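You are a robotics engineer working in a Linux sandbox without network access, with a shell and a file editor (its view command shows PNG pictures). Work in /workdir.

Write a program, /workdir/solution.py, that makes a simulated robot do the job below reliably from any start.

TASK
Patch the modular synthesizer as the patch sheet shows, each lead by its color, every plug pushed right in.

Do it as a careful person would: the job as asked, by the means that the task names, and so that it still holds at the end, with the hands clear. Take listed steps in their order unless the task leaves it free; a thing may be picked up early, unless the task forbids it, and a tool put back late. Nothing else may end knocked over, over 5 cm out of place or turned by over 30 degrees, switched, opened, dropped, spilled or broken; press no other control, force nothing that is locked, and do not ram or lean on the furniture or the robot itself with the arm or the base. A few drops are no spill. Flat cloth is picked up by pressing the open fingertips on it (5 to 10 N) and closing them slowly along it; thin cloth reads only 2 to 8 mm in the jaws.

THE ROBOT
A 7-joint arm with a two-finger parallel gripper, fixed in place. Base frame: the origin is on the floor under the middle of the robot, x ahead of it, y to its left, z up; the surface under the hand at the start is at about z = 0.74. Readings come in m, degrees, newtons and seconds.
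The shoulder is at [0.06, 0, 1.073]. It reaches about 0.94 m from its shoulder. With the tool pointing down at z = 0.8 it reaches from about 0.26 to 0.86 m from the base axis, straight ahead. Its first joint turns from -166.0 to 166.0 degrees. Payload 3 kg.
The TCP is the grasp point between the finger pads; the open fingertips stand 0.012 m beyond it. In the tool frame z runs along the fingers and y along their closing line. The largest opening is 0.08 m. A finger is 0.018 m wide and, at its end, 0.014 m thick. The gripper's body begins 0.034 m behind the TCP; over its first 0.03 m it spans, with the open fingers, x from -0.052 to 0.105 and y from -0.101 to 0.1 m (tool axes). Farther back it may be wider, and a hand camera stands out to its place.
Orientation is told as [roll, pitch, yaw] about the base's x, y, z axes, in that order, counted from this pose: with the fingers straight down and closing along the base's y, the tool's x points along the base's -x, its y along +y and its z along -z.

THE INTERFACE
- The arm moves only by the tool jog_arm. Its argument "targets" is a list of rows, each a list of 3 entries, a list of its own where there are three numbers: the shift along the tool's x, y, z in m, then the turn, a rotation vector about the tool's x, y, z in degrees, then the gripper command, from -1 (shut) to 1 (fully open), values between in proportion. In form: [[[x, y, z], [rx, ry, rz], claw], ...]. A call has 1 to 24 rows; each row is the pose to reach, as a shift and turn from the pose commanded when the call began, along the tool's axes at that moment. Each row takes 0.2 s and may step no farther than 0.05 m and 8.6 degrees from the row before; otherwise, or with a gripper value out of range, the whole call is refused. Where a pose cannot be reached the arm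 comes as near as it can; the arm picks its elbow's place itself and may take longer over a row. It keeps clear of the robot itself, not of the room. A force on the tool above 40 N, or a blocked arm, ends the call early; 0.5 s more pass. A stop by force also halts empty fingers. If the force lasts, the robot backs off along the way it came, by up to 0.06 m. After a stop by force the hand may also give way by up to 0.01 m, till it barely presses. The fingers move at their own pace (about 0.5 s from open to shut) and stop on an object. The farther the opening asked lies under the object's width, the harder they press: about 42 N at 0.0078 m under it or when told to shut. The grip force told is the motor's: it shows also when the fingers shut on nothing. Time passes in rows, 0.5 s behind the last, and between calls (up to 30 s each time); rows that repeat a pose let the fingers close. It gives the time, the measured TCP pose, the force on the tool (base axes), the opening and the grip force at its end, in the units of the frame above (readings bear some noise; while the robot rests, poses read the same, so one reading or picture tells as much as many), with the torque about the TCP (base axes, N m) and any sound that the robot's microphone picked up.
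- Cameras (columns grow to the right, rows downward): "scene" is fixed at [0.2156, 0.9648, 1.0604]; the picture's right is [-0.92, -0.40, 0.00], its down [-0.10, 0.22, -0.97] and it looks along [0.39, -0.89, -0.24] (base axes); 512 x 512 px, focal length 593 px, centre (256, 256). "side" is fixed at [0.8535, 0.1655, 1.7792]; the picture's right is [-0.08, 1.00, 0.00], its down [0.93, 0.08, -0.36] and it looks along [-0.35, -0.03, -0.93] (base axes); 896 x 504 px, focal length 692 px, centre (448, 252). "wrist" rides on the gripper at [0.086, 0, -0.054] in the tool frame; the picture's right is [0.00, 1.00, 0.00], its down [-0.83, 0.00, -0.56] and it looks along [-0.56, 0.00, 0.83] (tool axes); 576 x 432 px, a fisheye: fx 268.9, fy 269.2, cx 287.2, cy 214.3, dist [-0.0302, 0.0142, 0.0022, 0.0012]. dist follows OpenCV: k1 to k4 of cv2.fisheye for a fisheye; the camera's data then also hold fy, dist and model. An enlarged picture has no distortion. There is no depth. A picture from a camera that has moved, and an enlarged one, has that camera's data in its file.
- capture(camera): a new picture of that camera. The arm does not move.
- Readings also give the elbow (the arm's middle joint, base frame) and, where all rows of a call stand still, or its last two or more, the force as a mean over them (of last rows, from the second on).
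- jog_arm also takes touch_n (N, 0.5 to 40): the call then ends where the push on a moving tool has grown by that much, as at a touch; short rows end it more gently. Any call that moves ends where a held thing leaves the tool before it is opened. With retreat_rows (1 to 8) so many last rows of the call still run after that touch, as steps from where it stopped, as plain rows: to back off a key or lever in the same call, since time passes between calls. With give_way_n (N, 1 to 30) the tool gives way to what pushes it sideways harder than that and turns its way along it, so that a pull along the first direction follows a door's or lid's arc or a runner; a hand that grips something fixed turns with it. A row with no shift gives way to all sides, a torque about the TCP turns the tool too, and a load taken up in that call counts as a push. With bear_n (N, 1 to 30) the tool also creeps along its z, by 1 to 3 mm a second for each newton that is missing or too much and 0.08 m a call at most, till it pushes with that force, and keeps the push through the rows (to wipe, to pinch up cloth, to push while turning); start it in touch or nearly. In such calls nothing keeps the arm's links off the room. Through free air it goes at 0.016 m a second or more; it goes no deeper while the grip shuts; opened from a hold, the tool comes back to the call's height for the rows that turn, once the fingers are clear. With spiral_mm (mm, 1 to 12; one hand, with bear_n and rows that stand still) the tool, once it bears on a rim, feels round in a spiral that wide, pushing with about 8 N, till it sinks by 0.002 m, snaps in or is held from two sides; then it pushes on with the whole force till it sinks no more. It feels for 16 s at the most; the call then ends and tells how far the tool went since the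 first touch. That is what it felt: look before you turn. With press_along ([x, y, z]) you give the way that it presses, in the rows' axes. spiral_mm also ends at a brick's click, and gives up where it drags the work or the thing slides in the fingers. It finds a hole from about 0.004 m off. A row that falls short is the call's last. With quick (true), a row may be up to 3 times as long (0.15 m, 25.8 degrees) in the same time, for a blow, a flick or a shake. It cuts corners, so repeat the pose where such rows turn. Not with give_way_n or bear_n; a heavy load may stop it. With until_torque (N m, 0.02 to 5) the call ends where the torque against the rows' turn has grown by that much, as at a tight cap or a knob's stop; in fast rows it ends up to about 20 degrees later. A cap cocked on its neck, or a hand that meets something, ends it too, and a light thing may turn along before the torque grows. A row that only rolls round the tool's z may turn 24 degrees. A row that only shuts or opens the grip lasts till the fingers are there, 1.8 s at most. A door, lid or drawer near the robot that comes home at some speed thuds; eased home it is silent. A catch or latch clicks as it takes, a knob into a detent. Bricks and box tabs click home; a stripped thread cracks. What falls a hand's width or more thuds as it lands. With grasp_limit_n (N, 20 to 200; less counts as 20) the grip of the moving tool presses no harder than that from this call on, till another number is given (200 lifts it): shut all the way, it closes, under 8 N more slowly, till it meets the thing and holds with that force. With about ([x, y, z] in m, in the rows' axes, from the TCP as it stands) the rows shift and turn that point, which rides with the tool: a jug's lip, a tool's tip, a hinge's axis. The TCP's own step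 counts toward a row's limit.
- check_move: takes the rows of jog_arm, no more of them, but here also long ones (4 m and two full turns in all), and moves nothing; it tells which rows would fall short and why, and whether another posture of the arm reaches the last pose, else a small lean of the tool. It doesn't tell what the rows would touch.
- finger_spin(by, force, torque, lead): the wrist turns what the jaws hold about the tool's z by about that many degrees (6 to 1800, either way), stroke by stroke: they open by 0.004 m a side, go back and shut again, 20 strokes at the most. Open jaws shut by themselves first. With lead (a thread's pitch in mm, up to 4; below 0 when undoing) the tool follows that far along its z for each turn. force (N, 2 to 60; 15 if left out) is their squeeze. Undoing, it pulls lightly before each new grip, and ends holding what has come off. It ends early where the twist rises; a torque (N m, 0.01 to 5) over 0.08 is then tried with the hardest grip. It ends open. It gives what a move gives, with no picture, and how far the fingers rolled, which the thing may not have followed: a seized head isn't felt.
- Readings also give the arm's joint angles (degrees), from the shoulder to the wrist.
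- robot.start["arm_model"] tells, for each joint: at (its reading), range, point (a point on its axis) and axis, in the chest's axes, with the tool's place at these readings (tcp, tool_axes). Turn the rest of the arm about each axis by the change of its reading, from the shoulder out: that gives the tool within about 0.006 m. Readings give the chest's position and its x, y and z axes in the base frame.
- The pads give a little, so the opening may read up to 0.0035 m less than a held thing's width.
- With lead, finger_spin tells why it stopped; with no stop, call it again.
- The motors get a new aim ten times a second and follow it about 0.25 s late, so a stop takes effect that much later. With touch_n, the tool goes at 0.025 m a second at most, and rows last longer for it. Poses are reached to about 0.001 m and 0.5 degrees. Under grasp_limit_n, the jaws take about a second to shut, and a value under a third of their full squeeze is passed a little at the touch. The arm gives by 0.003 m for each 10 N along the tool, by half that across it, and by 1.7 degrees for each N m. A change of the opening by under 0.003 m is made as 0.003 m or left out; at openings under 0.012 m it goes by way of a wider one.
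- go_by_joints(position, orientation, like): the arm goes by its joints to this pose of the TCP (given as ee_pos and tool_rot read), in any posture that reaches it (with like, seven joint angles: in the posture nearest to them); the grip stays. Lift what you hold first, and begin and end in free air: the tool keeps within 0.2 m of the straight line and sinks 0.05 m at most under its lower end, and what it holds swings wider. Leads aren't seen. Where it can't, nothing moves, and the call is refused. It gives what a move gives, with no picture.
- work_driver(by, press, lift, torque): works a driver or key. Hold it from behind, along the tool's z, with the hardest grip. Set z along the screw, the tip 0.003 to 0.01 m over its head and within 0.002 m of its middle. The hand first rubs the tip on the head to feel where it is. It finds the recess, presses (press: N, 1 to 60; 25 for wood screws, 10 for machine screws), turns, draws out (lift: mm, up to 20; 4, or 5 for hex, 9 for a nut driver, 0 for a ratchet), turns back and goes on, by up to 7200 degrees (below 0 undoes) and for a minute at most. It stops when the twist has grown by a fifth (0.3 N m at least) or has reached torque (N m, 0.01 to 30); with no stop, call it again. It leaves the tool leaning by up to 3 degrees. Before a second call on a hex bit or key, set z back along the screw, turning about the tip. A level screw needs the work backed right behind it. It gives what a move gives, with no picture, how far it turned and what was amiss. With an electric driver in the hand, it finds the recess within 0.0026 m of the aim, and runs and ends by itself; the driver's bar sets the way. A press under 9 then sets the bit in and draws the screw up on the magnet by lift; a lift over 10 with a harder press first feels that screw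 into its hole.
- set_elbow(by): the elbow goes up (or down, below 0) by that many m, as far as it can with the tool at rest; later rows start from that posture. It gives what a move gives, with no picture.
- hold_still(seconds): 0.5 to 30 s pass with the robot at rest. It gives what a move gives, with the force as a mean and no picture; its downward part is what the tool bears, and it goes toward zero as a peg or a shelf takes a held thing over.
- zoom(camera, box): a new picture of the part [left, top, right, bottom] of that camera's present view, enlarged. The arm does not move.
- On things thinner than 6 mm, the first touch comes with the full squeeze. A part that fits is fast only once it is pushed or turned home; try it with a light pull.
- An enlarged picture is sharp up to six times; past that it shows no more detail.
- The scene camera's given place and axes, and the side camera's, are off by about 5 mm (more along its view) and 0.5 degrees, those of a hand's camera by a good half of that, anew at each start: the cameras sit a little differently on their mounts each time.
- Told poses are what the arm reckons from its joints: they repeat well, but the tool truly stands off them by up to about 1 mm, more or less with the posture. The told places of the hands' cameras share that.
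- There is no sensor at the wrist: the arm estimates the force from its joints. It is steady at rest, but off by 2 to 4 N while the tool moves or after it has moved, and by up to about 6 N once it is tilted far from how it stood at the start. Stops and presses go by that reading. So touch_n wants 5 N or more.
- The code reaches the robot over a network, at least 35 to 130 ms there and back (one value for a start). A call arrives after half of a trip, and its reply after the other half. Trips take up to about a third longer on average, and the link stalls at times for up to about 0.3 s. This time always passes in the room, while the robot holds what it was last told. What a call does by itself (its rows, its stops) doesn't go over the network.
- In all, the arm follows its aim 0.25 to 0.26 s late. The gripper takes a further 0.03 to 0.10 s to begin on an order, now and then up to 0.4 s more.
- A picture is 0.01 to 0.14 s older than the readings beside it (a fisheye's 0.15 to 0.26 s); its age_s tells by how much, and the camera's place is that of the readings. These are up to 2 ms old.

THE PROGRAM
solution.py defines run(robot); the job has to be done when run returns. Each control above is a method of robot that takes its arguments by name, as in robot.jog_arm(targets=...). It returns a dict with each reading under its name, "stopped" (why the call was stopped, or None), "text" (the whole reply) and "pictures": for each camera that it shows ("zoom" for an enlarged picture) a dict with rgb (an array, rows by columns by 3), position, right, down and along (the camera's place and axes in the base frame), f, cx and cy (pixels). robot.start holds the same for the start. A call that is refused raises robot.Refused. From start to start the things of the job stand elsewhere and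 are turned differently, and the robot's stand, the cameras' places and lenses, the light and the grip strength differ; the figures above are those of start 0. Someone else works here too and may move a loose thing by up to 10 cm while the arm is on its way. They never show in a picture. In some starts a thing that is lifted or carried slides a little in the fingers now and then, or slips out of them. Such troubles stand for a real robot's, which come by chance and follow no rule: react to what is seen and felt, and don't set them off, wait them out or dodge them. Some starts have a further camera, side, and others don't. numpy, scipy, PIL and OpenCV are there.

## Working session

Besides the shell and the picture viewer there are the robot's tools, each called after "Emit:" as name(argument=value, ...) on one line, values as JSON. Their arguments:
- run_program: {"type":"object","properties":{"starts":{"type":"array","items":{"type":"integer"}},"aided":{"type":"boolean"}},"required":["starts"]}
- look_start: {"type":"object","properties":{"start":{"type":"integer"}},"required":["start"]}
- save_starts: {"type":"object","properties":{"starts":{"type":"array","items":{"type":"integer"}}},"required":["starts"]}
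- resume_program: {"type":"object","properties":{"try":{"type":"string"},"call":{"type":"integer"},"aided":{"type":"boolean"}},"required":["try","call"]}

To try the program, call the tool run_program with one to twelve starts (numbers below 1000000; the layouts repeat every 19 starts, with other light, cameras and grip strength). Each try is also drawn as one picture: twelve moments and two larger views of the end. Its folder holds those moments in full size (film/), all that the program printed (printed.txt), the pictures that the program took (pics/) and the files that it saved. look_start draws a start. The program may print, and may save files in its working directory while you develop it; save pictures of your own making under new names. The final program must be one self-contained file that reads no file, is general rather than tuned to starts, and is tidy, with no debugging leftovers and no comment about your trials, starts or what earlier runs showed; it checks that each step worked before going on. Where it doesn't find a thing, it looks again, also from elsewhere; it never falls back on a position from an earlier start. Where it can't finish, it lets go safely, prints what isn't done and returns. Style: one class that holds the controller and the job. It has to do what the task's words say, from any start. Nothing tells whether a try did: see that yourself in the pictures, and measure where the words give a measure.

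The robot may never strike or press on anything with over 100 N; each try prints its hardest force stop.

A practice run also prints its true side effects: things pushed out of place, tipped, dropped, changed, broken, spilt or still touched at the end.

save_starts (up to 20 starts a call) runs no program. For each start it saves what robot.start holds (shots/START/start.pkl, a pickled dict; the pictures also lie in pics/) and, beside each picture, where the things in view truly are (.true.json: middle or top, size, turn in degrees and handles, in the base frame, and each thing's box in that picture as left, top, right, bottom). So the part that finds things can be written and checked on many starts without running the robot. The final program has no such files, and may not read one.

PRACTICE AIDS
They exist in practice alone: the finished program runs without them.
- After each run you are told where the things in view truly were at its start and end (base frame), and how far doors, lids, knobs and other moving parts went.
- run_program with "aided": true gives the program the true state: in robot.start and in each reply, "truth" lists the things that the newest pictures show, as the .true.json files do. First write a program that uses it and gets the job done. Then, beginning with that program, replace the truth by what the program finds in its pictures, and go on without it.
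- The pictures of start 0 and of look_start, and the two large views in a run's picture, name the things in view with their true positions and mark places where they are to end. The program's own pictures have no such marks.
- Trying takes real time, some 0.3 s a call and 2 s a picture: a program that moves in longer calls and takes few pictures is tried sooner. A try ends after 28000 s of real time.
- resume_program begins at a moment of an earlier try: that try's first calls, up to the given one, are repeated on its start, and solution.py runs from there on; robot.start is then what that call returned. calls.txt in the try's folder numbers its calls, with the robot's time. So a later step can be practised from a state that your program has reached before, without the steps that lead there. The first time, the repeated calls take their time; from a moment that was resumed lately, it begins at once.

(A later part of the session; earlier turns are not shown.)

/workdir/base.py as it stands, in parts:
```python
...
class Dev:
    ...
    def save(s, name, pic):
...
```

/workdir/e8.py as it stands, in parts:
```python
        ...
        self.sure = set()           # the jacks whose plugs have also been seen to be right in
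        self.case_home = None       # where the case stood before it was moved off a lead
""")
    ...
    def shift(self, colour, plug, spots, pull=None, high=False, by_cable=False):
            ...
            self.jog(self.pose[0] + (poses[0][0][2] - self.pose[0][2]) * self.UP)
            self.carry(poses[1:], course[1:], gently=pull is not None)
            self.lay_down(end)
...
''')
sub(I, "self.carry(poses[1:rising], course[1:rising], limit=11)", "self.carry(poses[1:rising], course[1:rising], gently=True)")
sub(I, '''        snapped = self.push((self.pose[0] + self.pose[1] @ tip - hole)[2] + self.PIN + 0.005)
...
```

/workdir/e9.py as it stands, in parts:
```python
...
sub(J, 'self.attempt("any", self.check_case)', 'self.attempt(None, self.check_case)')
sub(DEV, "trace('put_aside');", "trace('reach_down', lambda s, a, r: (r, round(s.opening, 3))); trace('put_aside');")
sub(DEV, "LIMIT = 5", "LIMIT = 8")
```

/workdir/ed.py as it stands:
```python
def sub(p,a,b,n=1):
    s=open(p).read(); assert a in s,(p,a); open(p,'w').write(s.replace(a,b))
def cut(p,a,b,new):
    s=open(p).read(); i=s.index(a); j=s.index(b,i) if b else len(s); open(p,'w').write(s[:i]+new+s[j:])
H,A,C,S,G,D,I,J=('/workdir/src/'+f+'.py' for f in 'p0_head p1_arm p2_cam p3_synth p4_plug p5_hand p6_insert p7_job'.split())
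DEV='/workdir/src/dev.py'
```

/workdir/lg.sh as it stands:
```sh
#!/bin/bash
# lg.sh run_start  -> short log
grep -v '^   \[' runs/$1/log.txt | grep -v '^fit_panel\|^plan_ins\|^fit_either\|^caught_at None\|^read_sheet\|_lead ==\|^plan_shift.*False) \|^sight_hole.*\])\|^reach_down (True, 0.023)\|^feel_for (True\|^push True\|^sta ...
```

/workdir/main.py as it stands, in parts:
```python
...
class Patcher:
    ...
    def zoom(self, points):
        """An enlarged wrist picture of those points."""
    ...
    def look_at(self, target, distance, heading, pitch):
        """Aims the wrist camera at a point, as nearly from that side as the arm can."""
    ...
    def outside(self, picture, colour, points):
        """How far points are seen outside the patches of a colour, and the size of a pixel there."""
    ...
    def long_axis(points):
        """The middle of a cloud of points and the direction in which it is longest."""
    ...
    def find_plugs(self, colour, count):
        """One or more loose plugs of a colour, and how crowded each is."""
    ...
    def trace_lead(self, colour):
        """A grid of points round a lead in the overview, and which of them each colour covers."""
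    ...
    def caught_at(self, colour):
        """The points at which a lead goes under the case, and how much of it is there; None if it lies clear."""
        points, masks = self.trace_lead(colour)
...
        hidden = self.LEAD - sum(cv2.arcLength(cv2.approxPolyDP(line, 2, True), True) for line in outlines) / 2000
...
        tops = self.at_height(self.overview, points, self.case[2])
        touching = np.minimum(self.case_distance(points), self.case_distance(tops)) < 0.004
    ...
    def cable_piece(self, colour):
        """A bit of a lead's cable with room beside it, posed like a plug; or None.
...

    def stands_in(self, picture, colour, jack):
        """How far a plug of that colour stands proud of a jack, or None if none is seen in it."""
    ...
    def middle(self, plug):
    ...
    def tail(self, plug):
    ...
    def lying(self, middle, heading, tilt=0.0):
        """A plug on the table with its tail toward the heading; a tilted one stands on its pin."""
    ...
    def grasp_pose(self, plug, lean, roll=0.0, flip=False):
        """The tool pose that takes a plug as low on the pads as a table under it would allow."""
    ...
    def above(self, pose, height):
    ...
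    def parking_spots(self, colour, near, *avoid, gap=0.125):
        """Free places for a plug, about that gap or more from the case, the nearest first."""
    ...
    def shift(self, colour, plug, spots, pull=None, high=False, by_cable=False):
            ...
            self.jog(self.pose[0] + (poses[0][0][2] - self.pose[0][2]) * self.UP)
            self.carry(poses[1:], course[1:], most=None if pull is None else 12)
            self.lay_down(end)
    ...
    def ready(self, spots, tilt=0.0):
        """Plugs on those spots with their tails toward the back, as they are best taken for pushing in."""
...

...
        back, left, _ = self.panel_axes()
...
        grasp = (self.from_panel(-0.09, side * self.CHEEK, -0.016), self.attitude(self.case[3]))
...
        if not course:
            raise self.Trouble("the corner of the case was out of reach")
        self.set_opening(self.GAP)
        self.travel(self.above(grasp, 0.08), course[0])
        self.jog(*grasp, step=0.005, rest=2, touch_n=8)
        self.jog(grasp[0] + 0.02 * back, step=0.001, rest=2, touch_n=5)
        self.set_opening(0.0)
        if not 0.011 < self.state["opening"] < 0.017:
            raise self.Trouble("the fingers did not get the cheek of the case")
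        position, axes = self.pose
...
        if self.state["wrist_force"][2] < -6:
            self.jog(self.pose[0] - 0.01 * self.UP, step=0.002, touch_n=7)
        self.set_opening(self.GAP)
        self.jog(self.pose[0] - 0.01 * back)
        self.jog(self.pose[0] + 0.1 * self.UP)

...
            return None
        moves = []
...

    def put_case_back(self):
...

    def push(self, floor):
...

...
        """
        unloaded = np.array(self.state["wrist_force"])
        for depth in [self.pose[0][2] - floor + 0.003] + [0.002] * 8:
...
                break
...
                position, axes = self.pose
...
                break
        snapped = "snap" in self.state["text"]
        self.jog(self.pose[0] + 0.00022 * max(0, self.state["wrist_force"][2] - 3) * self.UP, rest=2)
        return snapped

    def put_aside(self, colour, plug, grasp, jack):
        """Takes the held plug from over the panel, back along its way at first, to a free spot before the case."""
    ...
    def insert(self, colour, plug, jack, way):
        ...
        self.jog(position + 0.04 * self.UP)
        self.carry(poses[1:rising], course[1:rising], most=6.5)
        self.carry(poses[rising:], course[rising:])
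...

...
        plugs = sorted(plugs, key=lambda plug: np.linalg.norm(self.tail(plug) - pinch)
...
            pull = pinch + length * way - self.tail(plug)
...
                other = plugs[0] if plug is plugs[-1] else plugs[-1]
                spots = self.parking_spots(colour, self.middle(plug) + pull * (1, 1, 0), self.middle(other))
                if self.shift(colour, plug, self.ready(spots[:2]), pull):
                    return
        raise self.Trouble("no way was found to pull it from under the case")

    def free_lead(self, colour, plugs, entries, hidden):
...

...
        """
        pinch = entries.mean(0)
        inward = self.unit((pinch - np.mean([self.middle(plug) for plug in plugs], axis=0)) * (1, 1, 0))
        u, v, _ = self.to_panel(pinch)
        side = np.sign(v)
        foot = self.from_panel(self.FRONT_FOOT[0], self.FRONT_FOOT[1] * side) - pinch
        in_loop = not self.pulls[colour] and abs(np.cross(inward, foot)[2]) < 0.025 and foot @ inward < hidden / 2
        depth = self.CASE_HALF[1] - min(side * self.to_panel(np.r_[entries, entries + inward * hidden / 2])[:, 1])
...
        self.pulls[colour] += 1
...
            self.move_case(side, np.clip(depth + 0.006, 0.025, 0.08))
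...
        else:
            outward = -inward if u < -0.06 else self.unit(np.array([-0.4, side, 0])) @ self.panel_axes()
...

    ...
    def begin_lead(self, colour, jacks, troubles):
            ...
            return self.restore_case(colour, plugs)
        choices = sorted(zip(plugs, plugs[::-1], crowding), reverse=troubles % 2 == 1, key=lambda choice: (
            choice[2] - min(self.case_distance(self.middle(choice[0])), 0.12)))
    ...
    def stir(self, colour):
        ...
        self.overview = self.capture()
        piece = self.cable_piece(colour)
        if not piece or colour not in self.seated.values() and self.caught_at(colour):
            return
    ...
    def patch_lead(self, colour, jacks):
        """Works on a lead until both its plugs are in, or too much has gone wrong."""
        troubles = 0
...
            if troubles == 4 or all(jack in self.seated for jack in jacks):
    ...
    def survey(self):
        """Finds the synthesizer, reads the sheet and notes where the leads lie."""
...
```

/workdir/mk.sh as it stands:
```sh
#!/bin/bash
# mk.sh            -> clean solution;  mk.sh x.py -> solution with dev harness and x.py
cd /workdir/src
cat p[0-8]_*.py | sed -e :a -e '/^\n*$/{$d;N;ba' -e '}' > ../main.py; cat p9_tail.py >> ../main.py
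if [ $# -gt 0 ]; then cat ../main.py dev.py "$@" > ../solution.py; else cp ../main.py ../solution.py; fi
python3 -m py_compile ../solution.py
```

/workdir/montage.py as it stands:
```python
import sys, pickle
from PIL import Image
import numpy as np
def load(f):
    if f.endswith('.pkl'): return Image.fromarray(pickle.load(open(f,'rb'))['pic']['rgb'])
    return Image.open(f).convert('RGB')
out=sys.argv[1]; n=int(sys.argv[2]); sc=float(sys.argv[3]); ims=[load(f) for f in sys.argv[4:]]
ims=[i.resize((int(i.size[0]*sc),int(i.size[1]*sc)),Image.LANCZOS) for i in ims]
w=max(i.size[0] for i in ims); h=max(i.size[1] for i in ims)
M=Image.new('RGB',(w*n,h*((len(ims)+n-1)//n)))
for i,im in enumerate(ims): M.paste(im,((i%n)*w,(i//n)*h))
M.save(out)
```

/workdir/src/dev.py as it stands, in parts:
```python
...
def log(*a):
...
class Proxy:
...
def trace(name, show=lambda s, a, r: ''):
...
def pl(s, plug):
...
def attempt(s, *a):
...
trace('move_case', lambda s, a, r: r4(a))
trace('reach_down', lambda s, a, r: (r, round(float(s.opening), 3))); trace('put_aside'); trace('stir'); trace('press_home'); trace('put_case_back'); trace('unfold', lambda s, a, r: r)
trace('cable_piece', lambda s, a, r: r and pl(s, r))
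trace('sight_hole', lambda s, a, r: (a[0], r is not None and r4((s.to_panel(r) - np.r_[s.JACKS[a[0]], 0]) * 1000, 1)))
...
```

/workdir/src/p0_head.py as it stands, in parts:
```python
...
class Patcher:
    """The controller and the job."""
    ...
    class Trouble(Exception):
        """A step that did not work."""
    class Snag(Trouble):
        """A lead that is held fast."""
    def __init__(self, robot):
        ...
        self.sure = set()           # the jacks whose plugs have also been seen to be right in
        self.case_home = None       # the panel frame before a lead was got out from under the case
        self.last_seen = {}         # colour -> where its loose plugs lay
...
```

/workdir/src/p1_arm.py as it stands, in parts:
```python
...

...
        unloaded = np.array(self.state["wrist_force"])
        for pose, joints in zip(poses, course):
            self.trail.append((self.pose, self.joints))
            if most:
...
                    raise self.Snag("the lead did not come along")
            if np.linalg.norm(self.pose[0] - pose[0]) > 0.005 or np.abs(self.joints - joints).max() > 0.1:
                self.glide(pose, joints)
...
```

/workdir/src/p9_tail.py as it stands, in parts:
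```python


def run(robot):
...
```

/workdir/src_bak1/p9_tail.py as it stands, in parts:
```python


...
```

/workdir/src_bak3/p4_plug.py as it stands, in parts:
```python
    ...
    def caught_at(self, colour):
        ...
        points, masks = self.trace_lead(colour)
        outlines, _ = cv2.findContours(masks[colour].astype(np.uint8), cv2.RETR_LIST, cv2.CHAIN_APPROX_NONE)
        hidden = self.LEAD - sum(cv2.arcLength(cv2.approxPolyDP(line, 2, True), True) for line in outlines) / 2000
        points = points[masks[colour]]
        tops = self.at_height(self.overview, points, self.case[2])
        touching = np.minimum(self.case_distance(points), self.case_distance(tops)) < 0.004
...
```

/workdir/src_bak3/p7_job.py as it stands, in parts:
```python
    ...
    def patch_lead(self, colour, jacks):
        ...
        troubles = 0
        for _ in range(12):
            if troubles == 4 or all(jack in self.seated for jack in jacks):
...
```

```bash
cd /workdir; cat > e10.py <<'E'
from ed import *
cut(I, '    def push(', '    def put_aside(', '''    def push(self, floor):
        """Pushes down, harder by steps but not below that height; tells whether a plug snapped in.

        A sideways load jams the pin, so the hand gives way to it and at last wiggles the plug.
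        """
        unloaded = np.array(self.state["wrist_force"])
        for depth in [self.pose[0][2] - floor + 0.003] + [0.002] * 8:
            aside = 0.00015 * (self.state["wrist_force"] - unloaded) * (1, 1, 0)
            whole = self.jog(self.pose[0] + aside - depth * self.UP, step=0.001, rest=2)
            if "snap" in self.state["text"] or not whole or self.pose[0][2] < floor:
                break
            if self.state["wrist_force"][2] > 31:
                position, axes = self.pose
                radii = np.r_[np.linspace(0.001, 0.003, 20), 0, 0]
                self.follow([(position + radius * self.level(0.9 * k), axes) for k, radius in enumerate(radii)])
                break
        snapped = "snap" in self.state["text"]
        self.jog(self.pose[0] + 0.00022 * max(0, self.state["wrist_force"][2] - 3) * self.UP, rest=2)
        return snapped

''')
cut(D, '    def move_case(', None, '''    def move_case(self, side, inward, backward=0.0):
        """Lifts a front corner of the case by its cheek and pushes it toward the other end and the back."""
        back, left, _ = self.panel_axes()
        shift = backward * back - side * inward * left
        give = 0.007 * self.unit(shift)
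        swing = -side * backward / (2 * self.CHEEK) * self.UP
        grasp = (self.from_panel(-0.09, side * self.CHEEK, -0.016), self.attitude(self.case[3]))
        course, _ = self.plan([self.above(grasp, 0.08), grasp, (grasp[0] + shift, grasp[1])])
        if not course:
            raise self.Trouble("the corner of the case was out of reach")
        self.set_opening(self.GAP)
        self.travel(self.above(grasp, 0.08), course[0])
        self.jog(*grasp, step=0.005, rest=2, touch_n=8)
        self.jog(grasp[0] + 0.02 * back, step=0.001, rest=2, touch_n=5)
        self.set_opening(0.0)
        if not 0.011 < self.state["opening"] < 0.017:
            raise self.Trouble("the fingers did not get the cheek of the case")
        position, axes = self.pose
        steps = [(0, 0.008), (0, 0.016), (0, 0.02), *zip(np.linspace(0, 1, 8)[1:], np.linspace(0.02, 0.023, 7)),
                 (1, 0.023), (1, 0.014), (0.93, 0.008)]
        self.follow([(position + share * (shift + give) + up * self.UP,
                      Rotation.from_rotvec(share * swing).as_matrix() @ axes) for share, up in steps])
        if self.state["wrist_force"][2] < -6:
            self.jog(self.pose[0] - 0.01 * self.UP, step=0.002, touch_n=7)
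        self.set_opening(self.GAP)
        self.jog(self.pose[0] - 0.01 * back)
        self.jog(self.pose[0] + 0.1 * self.UP)

    def way_home(self):
        """The move of a corner that takes the case back toward its own place; None if it stands there."""
        if self.case_home is None:
            return None
        moves = []
        for side in (1, -1):
            corner = (-self.CASE_HALF[0], side * self.CHEEK, 0)
            u, v, _ = self.to_panel(self.from_panel(*corner, case=self.case_home)) - corner
            moves.append((side, *np.clip([-side * v, u], 0, 0.06)))
        move = max(moves, key=lambda move: np.hypot(*move[1:]))
        return move if np.hypot(*move[1:]) > 0.018 else None

    def put_case_back(self):
        """Takes the case back to where it stood before a lead was got out from under it."""
        for _ in range(5):
            self.check_case()
            if not self.way_home():
                break
            self.move_case(*self.way_home())
        self.case_home = None

''')
cut(J, '    def free_lead(', '        choices = sorted(', '''    def pull_out(self, colour, plugs, pinch, outward, hidden):
        """Pulls a lead some way out from under the case, as straight as the arm allows."""
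        side = np.sign(self.to_panel(pinch)[1])
        plugs = sorted(plugs, key=lambda plug: np.linalg.norm(self.tail(plug) - pinch)
                       + 0.5 * side * self.to_panel(self.tail(plug))[1])
        for share, turn, rise, plug in itertools.product((1, 0.6), (0, 0.35, -0.35, 0.7, -0.7), (0.25, 0.5), plugs):
            length = np.linalg.norm(self.tail(plug) - pinch) + share * min(max(hidden, 0.03) + 0.02, 0.11)
            way = Rotation.from_rotvec(-side * turn * self.UP).apply(outward) * np.cos(rise) + self.UP * np.sin(rise)
            pull = pinch + length * way - self.tail(plug)
            goals = [self.grasp_pose(plug, lean) for lean in (0.0, 0.7)]
            if any(self.plan([(position + pull, axes)])[1] > 0.22 for position, axes in goals):
                other = plugs[0] if plug is plugs[-1] else plugs[-1]
                spots = self.parking_spots(colour, self.middle(plug) + pull * (1, 1, 0), self.middle(other))
                if self.shift(colour, plug, self.ready(spots[:2]), pull):
                    return
        raise self.Trouble("no way was found to pull it from under the case")

    def free_lead(self, colour, plugs, entries, hidden):
        """One step toward freeing a lead that runs under the case.

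        Where a foot or a cheek holds the lead, the case is pushed off it. Otherwise the lead is pulled,
        and a corner that comes along with it is lifted back.
        """
        pinch = entries.mean(0)
        inward = self.unit((pinch - np.mean([self.middle(plug) for plug in plugs], axis=0)) * (1, 1, 0))
        u, v, _ = self.to_panel(pinch)
        side = np.sign(v)
        foot = self.from_panel(self.FRONT_FOOT[0], self.FRONT_FOOT[1] * side) - pinch
        in_loop = not self.pulls[colour] and abs(np.cross(inward, foot)[2]) < 0.025 and foot @ inward < hidden / 2
        depth = self.CASE_HALF[1] - min(side * self.to_panel(np.r_[entries, entries + inward * hidden / 2])[:, 1])
        self.case_home = self.case if self.case_home is None else self.case_home
        pushed_off = side * self.to_panel(self.case_home[:3])[1] > 0.02
        self.pulls[colour] += 1
        if in_loop or (self.snags.pop(colour, 0) or pushed_off) and depth < 0.07:
            self.move_case(side, np.clip(depth + 0.006, 0.025, 0.08))
        elif self.way_home() and not pushed_off:
            self.move_case(*self.way_home())
        else:
            outward = -inward if u < -0.06 else self.unit(np.array([-0.4, side, 0])) @ self.panel_axes()
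            self.pull_out(colour, plugs, pinch, outward, hidden)

    def restore_case(self, colour, plugs):
        """Drags a freed lead off the case's own place or, once it is off, puts the case back there."""
        points, masks = self.trace_lead(colour)
        back_home = self.case_home[:3] - self.case[:3]
        aside = back_home @ self.panel_axes()[1]
        if abs(aside) > 0.02 and (self.case_distance(points[masks[colour]] - back_home) < 0.005).any():
            side = np.sign(aside)
            outer = max(side * self.to_panel(self.middle(plug))[1] for plug in plugs)
            spots = self.parking_spots(colour, self.from_panel(-0.19, side * (outer - 0.33), -self.CASE_HEIGHT))
            plug = min(plugs, key=lambda plug: np.linalg.norm(self.middle(plug) - spots[0]))
            if np.linalg.norm(self.middle(plug) - spots[0]) > 0.08 and self.shift(colour, plug, self.ready(spots)):
                return
        self.put_case_back()

    def begin_lead(self, colour, jacks, troubles):
        """One step toward a lead's first plug: frees the lead, lays a plug ready or pushes it in."""
        plugs, crowding = self.find_plugs(colour, 2)
        caught = self.pulls[colour] < 8 + 4 * self.snags[colour] and self.caught_at(colour)
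        if caught:
            return self.free_lead(colour, plugs, *caught)
        if self.way_home():
            return self.restore_case(colour, plugs)
''')
sub(J, 'for _ in range(12):', 'for _ in range(16):')
sub(H, "# where the case stood before it was moved off a lead", "# the panel frame before a lead was got out from under the case")
cut(A, '    def carry(', '            if np.linalg.norm(self.pose[0] - pose[0]) > 0.005', '''    def carry(self, poses, course, most=None):
        """Takes the held plug through planned poses; if the pull may grow by so much at most, it goes slowly."""
        unloaded = np.array(self.state["wrist_force"])
        for pose, joints in zip(poses, course):
            self.trail.append((self.pose, self.joints))
            if most:
                self.jog(*pose, touch_n=most + 5)
                pull = np.linalg.norm(self.state["wrist_force"] - unloaded)
                if "force" in (self.state["stopped"] or "") or pull > most:
                    raise self.Snag("the lead did not come along")
''')
sub(I, 'gently=True', 'most=6.5')
sub(D, 'gently=pull is not None', 'most=None if pull is None else 12')
sub(G, '''        outlines, _ = cv2.findContours(masks[colour].astype(np.uint8), cv2.RETR_LIST, cv2.CHAIN_APPROX_NONE)''',
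'''        on_table = masks[colour] & (self.from_edge(points) > 0.008)
        outlines, _ = cv2.findContours(on_table.astype(np.uint8), cv2.RETR_LIST, cv2.CHAIN_APPROX_NONE)''')
sub(G, "        points = points[masks[colour]]\n        tops", "        points = points[on_table]\n        tops")
sub(DEV, "round(s.opening, 3)", "round(float(s.opening), 3)")
E
python3 e10.py; ./mk.sh x0.py; ./lg.sh 027_start0 170 | grep -v '^unfold' | tail -n +71; sed -n '/def from_edge/,/^$/p' src/p3_synth.py
```

```text
find_plugs yellow [[-114 134 -41] hd-131 tl-1 cr0.00] 
plan_shift [-114 134 -41] hd-131 tl-1 -> [-188 133 -41] hd0 tl0 False True 
reach_down True np.float640.023 
take yellow [-8 -1 49] [-114 135 -41] hd-130 tl0 
find_plugs yellow [[-230 139 -41] hd-60 tl1 cr0.00] 
reach_down True np.float640.023 
take yellow [0 37 -60] [-230 140 -41] hd-59 tl0 
sight_tip [-0.2 0.3 -0.6] T 2 
find_plugs TROUBLE no loose plug was found
finish_lead TROUBLE no loose plug was found
find_plugs TROUBLE no loose plug was found
finish_lead TROUBLE no loose plug was found
cable_piece None 
stir  
find_plugs TROUBLE no loose plug was found
finish_lead TROUBLE no loose plug was found
GAVE UP
END 1486.7 cpu 77.958067433
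    def from_edge(self, points):
        """How far points lie inside the table's front edge."""
        return self.edge[1] - points @ self.edge[0]
```

```bash
cd /workdir; grep -v '^   \[' runs/027_start0/log.txt | tail -60 | cut -c1-140 | head -30; ls runs/027_start0/pics | grep wrist.png | sort -n | tail -32 | tr '\n' ' '
```

```text
stands_in (('red', 'OSCILLATOR RAMP'), 0.1) 
stands_in (('red', 'FILTER IN'), 1.14) 
fit_either_way (3, '[-114, 134, -41] hd-131 tl-1', 1.0, 'err[0.4, -0.2, 0.3] T0') 
find_plugs ('yellow', ['[-114, 134, -41] hd-131 tl-1 cr0.00 err[0.4, -0.2, 0.3] T0']) 
caught_at None 
plan_insertion ('[-114, 134, -41] hd-131 tl-1', 'OSCILLATOR PITCH', False) 
plan_insertion ('[-188, 133, -41] hd0 tl0', 'OSCILLATOR PITCH', True) 
plan_shift ('[-114, 134, -41] hd-131 tl-1', '->', '[-188, 133, -41] hd0 tl0', False, True) 
reach_down (True, np.float64(0.023)) 
take ('yellow', [-8, -1, 49], '[-114, 135, -41] hd-130 tl0', 'err[0.5, -0.3, 0.0] T0') 
begin_lead ========== 
fit_either_way (3, '[-230, 139, -41] hd-60 tl1', 1.0, 'err[0.9, 0.0, -0.1] T0') 
find_plugs ('yellow', ['[-230, 139, -41] hd-60 tl1 cr0.00 err[0.9, 0.0, -0.1] T0']) 
caught_at None 
plan_insertion ('[-230, 139, -41] hd-60 tl1', 'OSCILLATOR PITCH', True) 
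reach_down (True, np.float64(0.023)) 
take ('yellow', [0, 37, -60], '[-230, 140, -41] hd-59 tl0', 'err[-0.2, -0.3, 0.0] T0') 
sight_hole ('OSCILLATOR PITCH', [0.0, 0.0, 0.2]) 
sight_tip ([-0.2, 0.3, -0.6], 'T', 2) 
feel_for (True, [0, -52, 12]) 
push True 
begin_lead ========== 
fit_either_way (3, '[-73, 43, -35] hd179 tl25', 0.33, 'err[-7.1, 5.1, -1.9] T-7') 
fit_either_way (3, '[-86, 49, -17] hd164 tl60', 0.52, 'err[8.4, -0.2, -17.6] T-7') 
fit_either_way (3, '[-73, 52, -37] hd133 tl5', 0.38, 'err[-6.3, 0.0, -2.0] T-7') 
fit_either_way (3, '[-83, 56, -20] hd19 tl-57', 0.4, 'err[10.8, -6.8, -23.6] T-7') 
fit_either_way (3, '[-68, 44, -28] hd-46 tl-52', 0.41, 'err[-4.6, 1.5, -15.3] T-7') 
fit_either_way (3, '[-74, 64, -24] hd-154 tl61', 0.42, 'err[-3.4, -17.1, -10.2] T-7') 
fit_either_way (3, '[-74, 52, -35] hd136 tl10', 0.45, 'err[-5.3, 0.2, -3.2] T-7') 
fit_either_way (3, '[-72, 58, -29] hd41 tl-35', 0.4, 'err[-0.0, -7.2, -13.2] T-7') 
801_wrist.png 850_wrist.png 853_wrist.png 864_wrist.png 876_wrist.png 879_wrist.png 901_wrist.png 920_wrist.png 942_wrist.png 946_wrist.png 949_wrist.png 964_wrist.png 967_wrist.png 978_wrist.png 991_wrist.png 994_wrist.png 1014_wrist.png 1033_wrist.png 1055_wrist.png 1059_wrist.png 1062_wrist.png 1085_wrist.png 1089_wrist.png 1092_wrist.png 1103_wrist.png 1116_wrist.png 1119_wrist.png 1139_wrist.png 1158_wrist.png 1182_wrist.png 1186_wrist.png 1189_wrist.png 
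```

```bash
cd /workdir/runs/027_start0/pics; L=$(ls | grep 'png' | sort -n | awk -F_ '$1>=853 && $1<=890' | head -12); echo $L; python3 /workdir/montage.py /workdir/view/a.png 4 0.6 $L
```

```text
853_wrist.png 854_zoom.png 857_zoom.png 861_zoom.png 864_wrist.png 865_zoom.png 868_zoom.png 872_zoom.png 876_wrist.png 879_wrist.png 880_zoom.png 881_zoom.png
```

View /workdir/view/a.png

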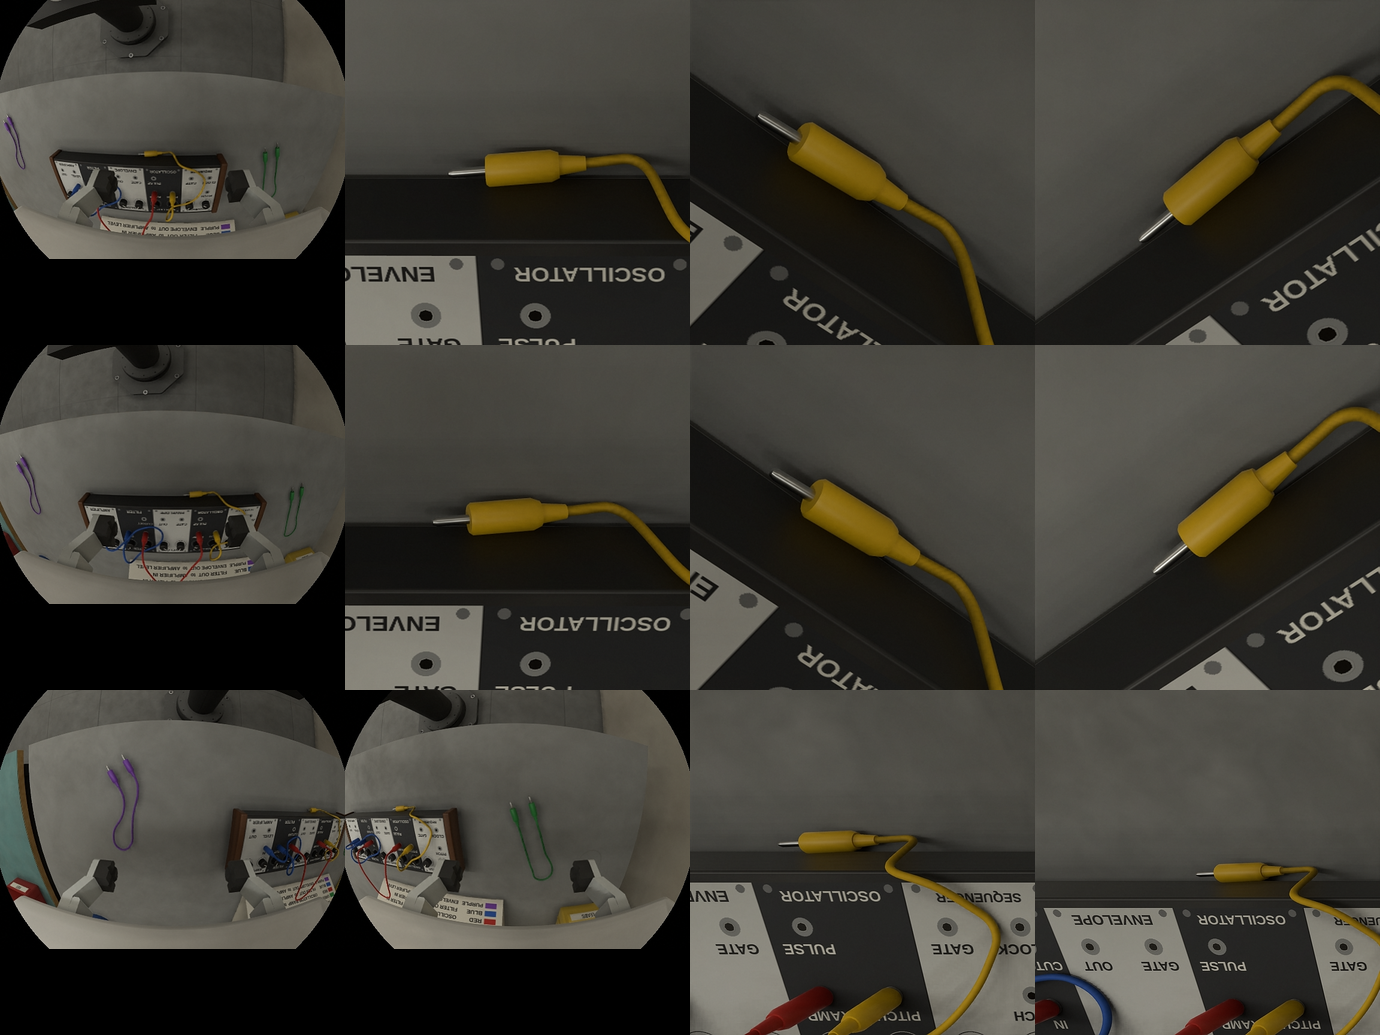

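```bash
cd /workdir; cat src/p2_cam.py | sed -n '/def brightness/,$p'; cat > t26.py <<'E'
from t22 import *
s = patcher(0); ims = []
for name in ('854_zoom', '857_zoom', '861_zoom'):
    p = load('027_start0', name); rgb = p['rgb']
    s.white = np.median(rgb[:100].reshape(-1, 3), 0); s.white = s.white / s.white.mean()
    m = s.colour_mask(rgb, 'yellow'); st, cl = s.tint(rgb, 'yellow', 0.22)
    o = rgb.copy(); o[m] = (o[m] * 0.5 + (0, 0, 127)).astype(np.uint8); ims.append(o)
    if name == '854_zoom':
        print(rgb.shape); print(np.c_[rgb[240:380:5, 290], st[240:380:5, 290].round(0), cl[240:380:5, 290]].astype(int).tolist())
Image.fromarray(np.hstack(ims)).resize((1296, 432)).save('view/a.png')
E
python3 t26.py
```

```text
    def brightness(rgb):
        return cv2.cvtColor(rgb, cv2.COLOR_RGB2GRAY).astype(np.float32)

    def tint(self, rgb, colour, least=0.22):
        """How strongly each pixel has a lead's colour, and which pixels clearly have it."""
        balanced = cv2.GaussianBlur((rgb / self.white).astype(np.float32), (0, 0), 0.8)
        red, green, blue = np.moveaxis(balanced, -1, 0)
        chroma = (red - (green + blue) / 2 + 0.866j * (green - blue)) * np.exp(-1j * np.radians(self.HUES[colour]))
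        clear = (np.abs(np.angle(chroma)) < 0.22) & (chroma.real > least * balanced.max(-1) + 4)
        return chroma.real.astype(np.float32), clear

    def colour_mask(self, rgb, colour, blur=4, least=0.22):
        """The pixels of that colour, cut off where it has faded to half."""
        strength, clear = self.tint(rgb, colour, least)
        nearby = ndimage.maximum_filter(strength * clear, 2 * blur + 1)
        mask = ndimage.binary_dilation(clear) & (strength > 0.5 * nearby)
        return mask | ndimage.binary_erosion(clear, iterations=blur)

    def settle(self):
        self.state = self.robot.hold_still(seconds=0.6)

    def capture(self):
        return self.robot.capture(camera="wrist")["pictures"]["wrist"]

    def zoom(self, points):
        """An enlarged wrist picture of those points."""
        position, axes = self.pose
        told = self.robot.start
        start = Rotation.from_euler("xyz", told["tool_rot"], degrees=True).as_matrix() @ self.TOOL_DOWN
        pixels = self.project(self.lens, (points - position) @ axes @ start.T + told["ee_pos"])
        size = np.array(self.lens["rgb"].shape[1::-1])
        half = np.clip(np.ptp(pixels, axis=0).max() / 2, 48, 200)
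        middle = np.clip((pixels.min(0) + pixels.max(0)) / 2, half, size - half)
        box = np.r_[middle - half, middle + half].round().astype(int)
        return self.robot.zoom(camera="wrist", box=box.tolist())["pictures"]["zoom"]

    def look_at(self, target, distance, heading, pitch):
        """Aims the wrist camera at a point, as nearly from that side as the arm can."""
        for turn, lean, farther in ((0, 0, 0), (0, -0.25, 0), (0, 0.25, 0), (0.4, 0, 0), (-0.4, 0, 0),
                                    (0, -0.25, 0.08), (0, 0.25, 0.08), (0, -0.5, 0.08), (0, 0.5, 0.08)):
            axes = self.attitude(heading + turn, pitch + lean)
            camera = np.array([0.086, 0, -0.054]) + (distance + farther) * np.array([-0.56, 0, 0.83])
            pose = (target - axes @ camera, axes)
            course, room = self.plan([pose]) if self.hand_clearance(*pose, loops=True) > 0.04 else (None, 0)
            if room > 0.08:
                with contextlib.suppress(self.Trouble):
                    self.travel(pose, course[0])
                    return self.settle()
        raise self.Trouble("no place to look from")

(576, 576, 3)
[[61, 60, 54, 1, 0], [53, 50, 45, 2, 0], [31, 29, 24, 4, 0], [99, 78, 23, 60, 1], [118, 90, 12, 90, 1], [125, 96, 13, 95, 1], [133, 102, 22, 93, 1], [137, 108, 30, 89, 1], [137, 107, 29, 90, 1], [138, 109, 35, 85, 1], [131, 101, 20, 94, 1], [125, 96, 9, 99, 1], [111, 85, 3, 93, 1], [91, 70, 1, 77, 1], [18, 12, 0, 15, 1], [21, 15, 3, 15, 1], [23, 18, 5, 15, 1], [24, 18, 6, 14, 1], [24, 19, 7, 14, 1], [24, 18, 7, 14, 1], [26, 21, 9, 13, 1], [25, 20, 10, 12, 1], [24, 20, 11, 10, 1], [24, 20, 11, 10, 1], [24, 20, 12, 9, 0], [24, 21, 13, 8, 0], [23, 20, 14, 6, 0], [22, 20, 14, 6, 0]]
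```

View /workdir/view/a.png

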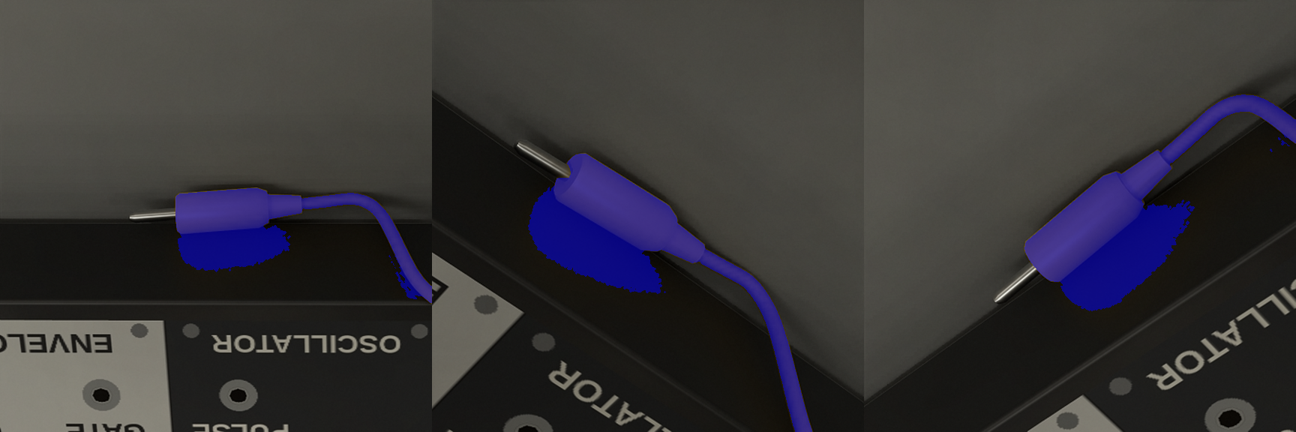

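```bash
cd /workdir; cat > e11.py <<'E'
from ed import *
sub(C, '''        """The pixels of that colour, cut off where it has faded to half."""
        strength, clear = self.tint(rgb, colour, least)
''', '''        """The pixels of that colour, cut off where it has faded to half, without the glow round them."""
        strength, clear = self.tint(rgb, colour, least)
        clear &= strength > 0.22 * ndimage.maximum_filter(strength * clear, 30 * blur + 1)
''')
sub(G, '''    def stands_in(''', '''    def cable_in_air(self, colour):
        """The bit of cable nearest to a loose plug that stands clear of the case, posed like a plug; or None."""
        place = self.last_seen[colour]
        x, y, z = np.mgrid[-0.1:0.1:0.002, -0.1:0.1:0.002, 0.002:0.11:0.002].reshape(3, -1)
        points = np.c_[place[0] + x, place[1] + y, self.TABLE_Z + z]
        for turn, pitch in ((0.7, 0.2), (0.0, -0.3), (-0.7, 0.2)):
            self.look_at(place + 0.03 * self.UP, 0.26, self.case[3] + turn, pitch)
            picture = self.zoom(place + 0.03 * self.UP + 0.11 * np.r_[np.eye(3), -np.eye(3)])
            points = points[self.outside(picture, colour, points)[0] < 0]
        reach = np.linalg.norm(points - place, axis=1)
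        usable = (self.clearance(points) > 0.01) & (reach > 0.035)
        if not usable.any():
            return None
        best = points[usable][np.argmin(reach[usable])]
        middle, axis = self.long_axis(points[np.linalg.norm(points - best, axis=1) < 0.012])
        axis = axis if axis @ (middle - place) > 0 else -axis
        return middle - self.HOLD * axis, axis

    def stands_in(''')
sub(J, "piece = self.cable_piece(colour)\n", "piece = self.cable_piece(colour) or self.cable_in_air(colour)\n")
sub(DEV, "trace('cable_piece',", "trace('cable_in_air', lambda s, a, r: r and pl(s, r))\ntrace('cable_piece',")
E
python3 e11.py
cat > mkres.py <<'E'
# mkres.py start 'python statements'  -> src/x8.py for resume_program
import sys, pickle, numpy as np
n = int(sys.argv[1]); st = pickle.load(open(f'shots/{n}/start.pkl', 'rb'))
def lit(x):
    if isinstance(x, dict): return {k: lit(v) for k, v in x.items() if k != 'rgb'}
    return np.asarray(x).tolist() if isinstance(x, (np.ndarray, np.generic, list, tuple)) else x
d = {k: lit(st[k]) for k in ('arm_model', 'chest axes', 'chest position', 'ee_pos', 'tool_rot', 'opening')}
d['pictures'] = {'wrist': lit(st['pictures']['wrist'])}
body = '\n'.join('        ' + l for l in sys.argv[2].split('\n'))
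open('src/x8.py', 'w').write(f'''
START = {d!r}
def run(robot):
    w = START['pictures']['wrist']
    for k in ('position', 'right', 'down', 'along'): w[k] = np.array(w[k])
    w['rgb'] = np.zeros((432, 576, 3), np.uint8)
    p = Proxy(robot); now = p.start; p.start = START
    s = Patcher(p); s.state = now; s.opening = now['opening']
    try:
{body}
    except Enough: log('GAVE UP')
    finally: log('END', s.robot.t, 'cpu', time.process_time())
''')
E
n=$(grep -n "^sight_hole ('OSCILLATOR PITCH', \[0.0" runs/027_start0/log.txt | cut -d: -f1); sed -n "$n,+14p" runs/027_start0/log.txt | cut -c1-110; grep '^fit_panel' runs/027_start0/log.txt | tail -1
cat > t27.py <<'E'
from t22 import *
import os
s = patcher(15); ims = []
for run, name, c in (('027_start0','854_zoom','yellow'), ('027_start0','857_zoom','yellow'), ('027_start15','801_zoom','purple'), ('027_start15','843_zoom','purple'), ('027_start15','787_zoom','purple'), ('027_start15','857_zoom','purple'), ('027_start15','857_zoom','blue'), ('027_start15','800_zoom','red')):
    rgb = load(run, name)['rgb']; s.white = np.array([1.03, 1.03, 0.94]) if run.endswith('t0') else np.array([1.05, 1.0, 0.95])
    m = s.colour_mask(rgb, c); o = rgb.copy(); o[m] = (o[m] * 0.5 + (0, 127, 127)).astype(np.uint8); ims.append(cv2.resize(o, (320, 320)))
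Image.fromarray(np.vstack([np.hstack(ims[:4]), np.hstack(ims[4:])])).save('view/a.png')
E
./mk.sh x0.py; python3 t27.py
```

```text
sight_hole ('OSCILLATOR PITCH', [0.0, 0.0, 0.2]) 
   [769] zoom
sight_tip ([-0.2, 0.3, -0.6], 'T', 2) 
   [770] jog t1051.3 p[0.5625, 0.2554, 0.824] r[-0.3, -52.1, 12.7] F[-0.9, -1.0, 2.9] op0.0106 q[-48, 66, 68, 
   [771] jog t1052.5 p[0.5624, 0.2553, 0.8229] r[-0.3, -52.1, 12.7] F[-1.1, -0.7, 3.0] op0.0106 q[-48, 66, 68,
   [772] jog t1054.7 p[0.5626, 0.2551, 0.8182] r[-0.3, -52.1, 12.7] F[-0.6, -1.0, 3.9] op0.0106 q[-48, 67, 67,
   [773] jog t1055.5 p[0.5622, 0.2551, 0.8244] r[-0.3, -52.1, 12.7] F[-0.3, -1.4, 1.6] op0.0106 q[-48, 66, 68,
   [774] jog t1056.7 p[0.5635, 0.2556, 0.8232] r[-0.3, -52.1, 12.7] F[-0.6, -1.7, 1.7] op0.0106 q[-48, 66, 68,
   [775] jog t1057.8 p[0.5635, 0.2555, 0.8233] r[-0.3, -52.1, 12.7] F[-0.7, -1.6, 1.7] op0.0106 q[-48, 66, 68,
   [776] jog t1061.0 p[0.5639, 0.2556, 0.8141] r[-0.3, -52.1, 12.6] F[-0.4, -0.2, 4.0] op0.0106 q[-47, 67, 67,
feel_for (True, [0, -52, 12]) 
   [777] jog t1064.8 p[0.5634, 0.2557, 0.8061] r[-0.5, -52.6, 12.8] F[-1.0, -2.4, 17.6] op0.0106 q[-47, 68, 66
   [778] jog t1066.0 p[0.5635, 0.2557, 0.8062] r[-0.4, -52.4, 12.7] F[-0.6, -1.5, 9.1] op0.0106 q[-47, 68, 66,
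push True 
   [779] jog t1067.8 p[0.5635, 0.2557, 0.8061] r[-0.4, -52.4, 12.7] F[-0.4, -0.7, 3.5] op0.0227 q[-47, 68, 66,
fit_panel (14, [14], [0.573, 0.162, 0.787, 0.0129], [0.5, -0.3, -3.5, -0.1, -1.5, -0.5]) 
```

View /workdir/view/a.png

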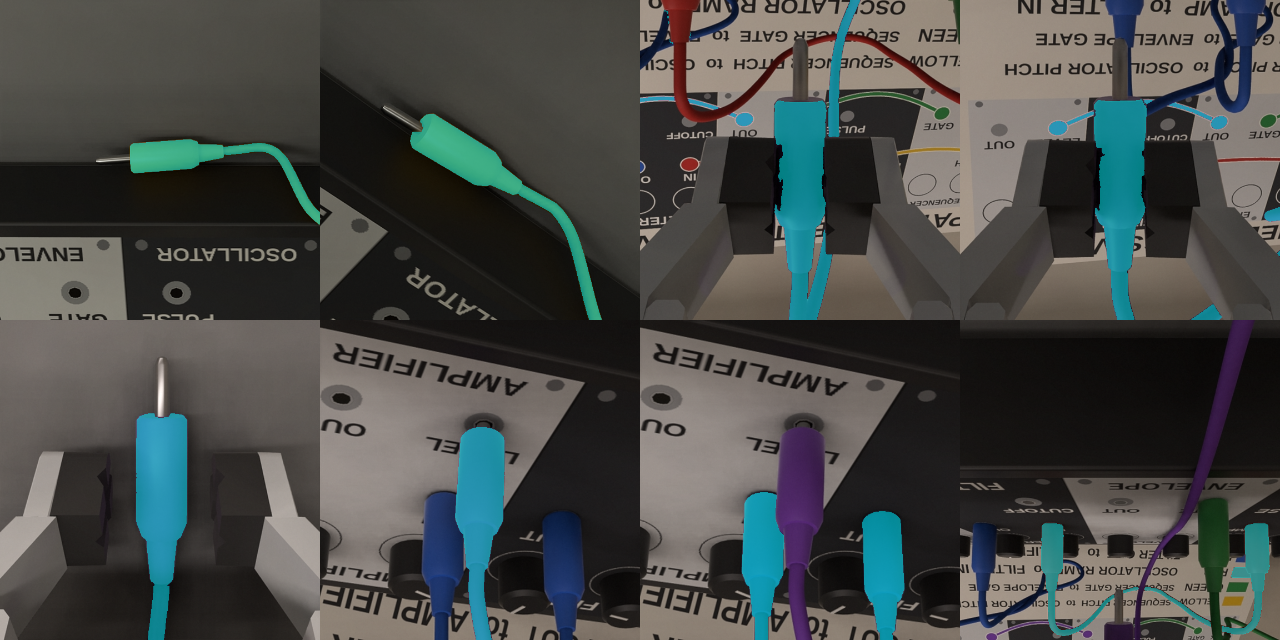

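```bash
cd /workdir; sed -n '779,783p' runs/027_start0/calls.txt; python3 mkres.py 0 's.case = np.array([0.573, 0.162, 0.787, 0.0129]); s.mount = np.array([0.5, -0.3, -3.5, -0.1, -1.5, -0.5]) / 1000
s.seated = {"OSCILLATOR PITCH": "yellow", "OSCILLATOR RAMP": "red", "FILTER IN": "red", "FILTER OUT": "blue", "AMPLIFIER IN": "blue"}
s.set_opening(0.08); s.look_at(s.from_panel(-0.03, 0), 0.3, s.case[3], 0.3); a = s.capture(); s.look_at(s.from_panel(-0.03, 0), 0.3, s.case[3], -0.25); s.study_table([a, s.capture()]); s.read_sheet()
s.last_seen["yellow"] = s.from_panel(-0.15, 0.095, -0.047)
s.patch_lead("yellow", ("SEQUENCER PITCH", "OSCILLATOR PITCH"))'; ./mk.sh x8.py
```

```text
779 1067.8 s jog_arm
780 1069.1 s jog_arm
781 1070.3 s jog_arm
782 1071.9 s jog_arm
783 1073.1 s go_by_joints
```

Emit:
resume_program(try="027_start0", call=781, aided=true)

```text
start 0: the program ran to its end; ended at 1283 s after 172 calls; force stops 2, the hardest at 53 N; side effects: none; picture: runs/029_start0/film.png
truly, at the start (base frame, m): yellow patch lead middle [0.513, 0.003, 0.743]; yellow patch plug middle [0.415, -0.041, 0.746], turned -56.0 degrees; yellow patch plug middle [0.436, -0.072, 0.746], turned -56.0 degrees; green patch lead middle [0.605, 0.535, 0.743]; green patch plug middle [0.498, 0.52, 0.746], turned -72.0 degrees; green patch plug middle [0.51, 0.484, 0.746], turned -72.0 degrees; red patch lead middle [0.657, -0.258, 0.743]; red patch plug middle [0.563, -0.205, 0.746], turned -109.0 degrees; red patch plug middle [0.55, -0.24, 0.746], turned -109.0 degrees; blue patch lead middle [0.521, 0.394, 0.743]; blue patch plug middle [0.415, 0.375, 0.746], turned -70.0 degrees; blue patch plug middle [0.428, 0.34, 0.746], turned -70.0 degrees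; purple patch lead middle [0.529, -0.263, 0.743]; purple patch plug middle [0.42, -0.254, 0.746], turned -60.0 degrees; purple patch plug middle [0.439, -0.287, 0.746], turned -60.0 degrees; modular synthesizer middle [0.587, 0.159, 0.77], turned -85.0 degrees
truly, at the end (base frame, m): yellow patch lead middle [0.54, 0.303, 0.809]; yellow patch plug middle [0.461, 0.252, 0.748], turned -164.0 degrees; yellow patch plug middle [0.572, 0.334, 0.798], turned 47.0 degrees; green patch lead middle [0.605, 0.535, 0.743]; green patch plug middle [0.498, 0.52, 0.746], turned -72.0 degrees; green patch plug middle [0.51, 0.484, 0.746], turned -72.0 degrees; red patch lead middle [0.461, 0.197, 0.759]; red patch plug middle [0.544, 0.238, 0.795], turned 153.0 degrees; red patch plug middle [0.48, 0.32, 0.746], turned 159.0 degrees; blue patch lead middle [0.603, 0.084, 0.815]; blue patch plug middle [0.575, 0.068, 0.798], turned -61.0 degrees; blue patch plug middle [0.484, 0.092, 0.763], turned -53.0 degrees; purple patch lead middle [0.529, -0.263, 0.743]; purple patch plug middle [0.42, -0.254, 0.746], turned -60.0 degrees; purple patch plug middle [0.439, -0.287, 0.746], turned -60.0 degrees; modular synthesizer middle [0.574, 0.163, 0.77], turned -89.0 degrees
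```

```bash
cd /workdir; ./lg.sh 029_start0 170 | grep -v '^unfold'
```

```text
find_plugs yellow [[-163 100 -41] hd-89 tl1 cr0.00] 
plan_shift [-163 100 -41] hd-89 tl1 -> [-147 97 -31] hd0 tl27 high True 
take yellow [-8 1 91] [-164 100 -41] hd-89 tl0 
find_plugs yellow [[-123 88 -40] hd-71 tl5 cr0.69] 
plan_shift [-123 88 -40] hd-71 tl5 -> [-170 127 -31] hd0 tl27 high True 
reach_down False 0.012 
take yellow [-8 5 109] [-122 89 -41] hd-70 tl0 
find_plugs yellow [[-125 123 -38] hd-11 tl9 cr0.17] 
plan_shift [-125 123 -38] hd-11 tl9 -> [-183 91 -41] hd0 tl0 high True 
take yellow [0 -9 -11] [-125 123 -38] hd-11 tl11 
find_plugs yellow [[-171 86 -40] hd-9 tl1 cr0.00] 
take yellow [0 37 -9] [-171 86 -41] hd-9 tl0 
sight_tip [0.2 0.3 -0.3] T 3 
END 1283.0 cpu 9.784660403
```

```bash
cd /workdir; grep -n 'stopped\|F\[[^]]*[3-9][0-9]\.' runs/029_start0/log.txt | cut -c1-170 | head; cat > src/x9.py <<'E'

def run(robot):
    s = Patcher(Proxy(robot))
    try:
        patch = s.survey()
        for colour, turn in (('yellow', 1), ('blue', -1)):
            jacks = patch[colour]
            while not any(j in s.seated for j in jacks): s.attempt(colour, s.advance, colour, jacks, 0)
            first = [j for j in jacks if j in s.seated][0]
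            (plug,), _ = s.find_plugs(colour, 1)
            v = s.JACKS[first][1] - 0.05 * turn
            spot = s.lying(s.from_panel(-0.12, v), s.case[3] + turn * np.pi / 2)
            log('PUT', s.shift(colour, plug, [spot], high=True))
            (plug,), _ = s.find_plugs(colour, 1)
            u, v, _ = s.to_panel(s.middle(plug))
            pose = (s.from_panel(u - 0.035, v, -0.047 + 0.015), s.attitude(s.case[3]))
            course, _ = s.plan([s.above(pose, 0.1), pose])
            s.set_opening(0.0); s.travel(s.above(pose, 0.1), course[0]); s.jog(*pose)
            s.jog(s.from_panel(-0.092, v, -0.047 + 0.015), step=0.004, touch_n=8)
            s.jog(s.pose[0] - 0.015 * s.panel_axes()[0]); s.jog(s.pose[0] + 0.13 * s.UP)
            s.last_seen[colour] = s.from_panel(-0.1, v, -0.047)
            log('AT WALL')
            s.patch_lead(colour, jacks)
    except Enough: log('GAVE UP')
    finally: log('END', s.robot.t, 'cpu', time.process_time())
E
./mk.sh x9.py
```

```text
42:   [38] jog t1114.0 p[0.4076, 0.2614, 0.7561] r[-7.9, 1.0, 91.9] F[0.0, 0.8, 1.1] op0.0229 q[57, 26, -14, 150, 13, 0, -61] stopped in row 11: the force on the tool cha
55:   [49] jog t1127.8 p[0.422, 0.2567, 0.7684] r[0.3, 26.8, -179.1] F[-0.7, 0.3, 1.4] op0.0104 q[64, 29, -30, 135, -125, 3, -16] stopped in row 6: the force on the tool 
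89:   [76] jog t1162.1 p[0.4475, 0.2491, 0.7688] r[-8.0, 4.7, 110.4] F[-0.8, -1.3, 1.3] op0.023 q[60, 26, -20, 146, 20, 4, -88] stopped in row 7: the force on the tool ch
92:   [79] jog t1166.0 p[0.4489, 0.2497, 0.7693] r[-8.0, 5.2, 110.4] F[0.9, -0.7, 2.5] op0.0169 q[60, 26, -21, 146, 19, 4, -87] stopped in row 7: the force on the tool ch
107:   [92] jog t1184.3 p[0.3975, 0.2871, 0.7677] r[-0.1, 27.2, -179.5] F[0.4, -0.5, 1.8] op0.002 q[73, 29, -34, 137, -116, 3, -19] stopped in row 6: the force on the too
```

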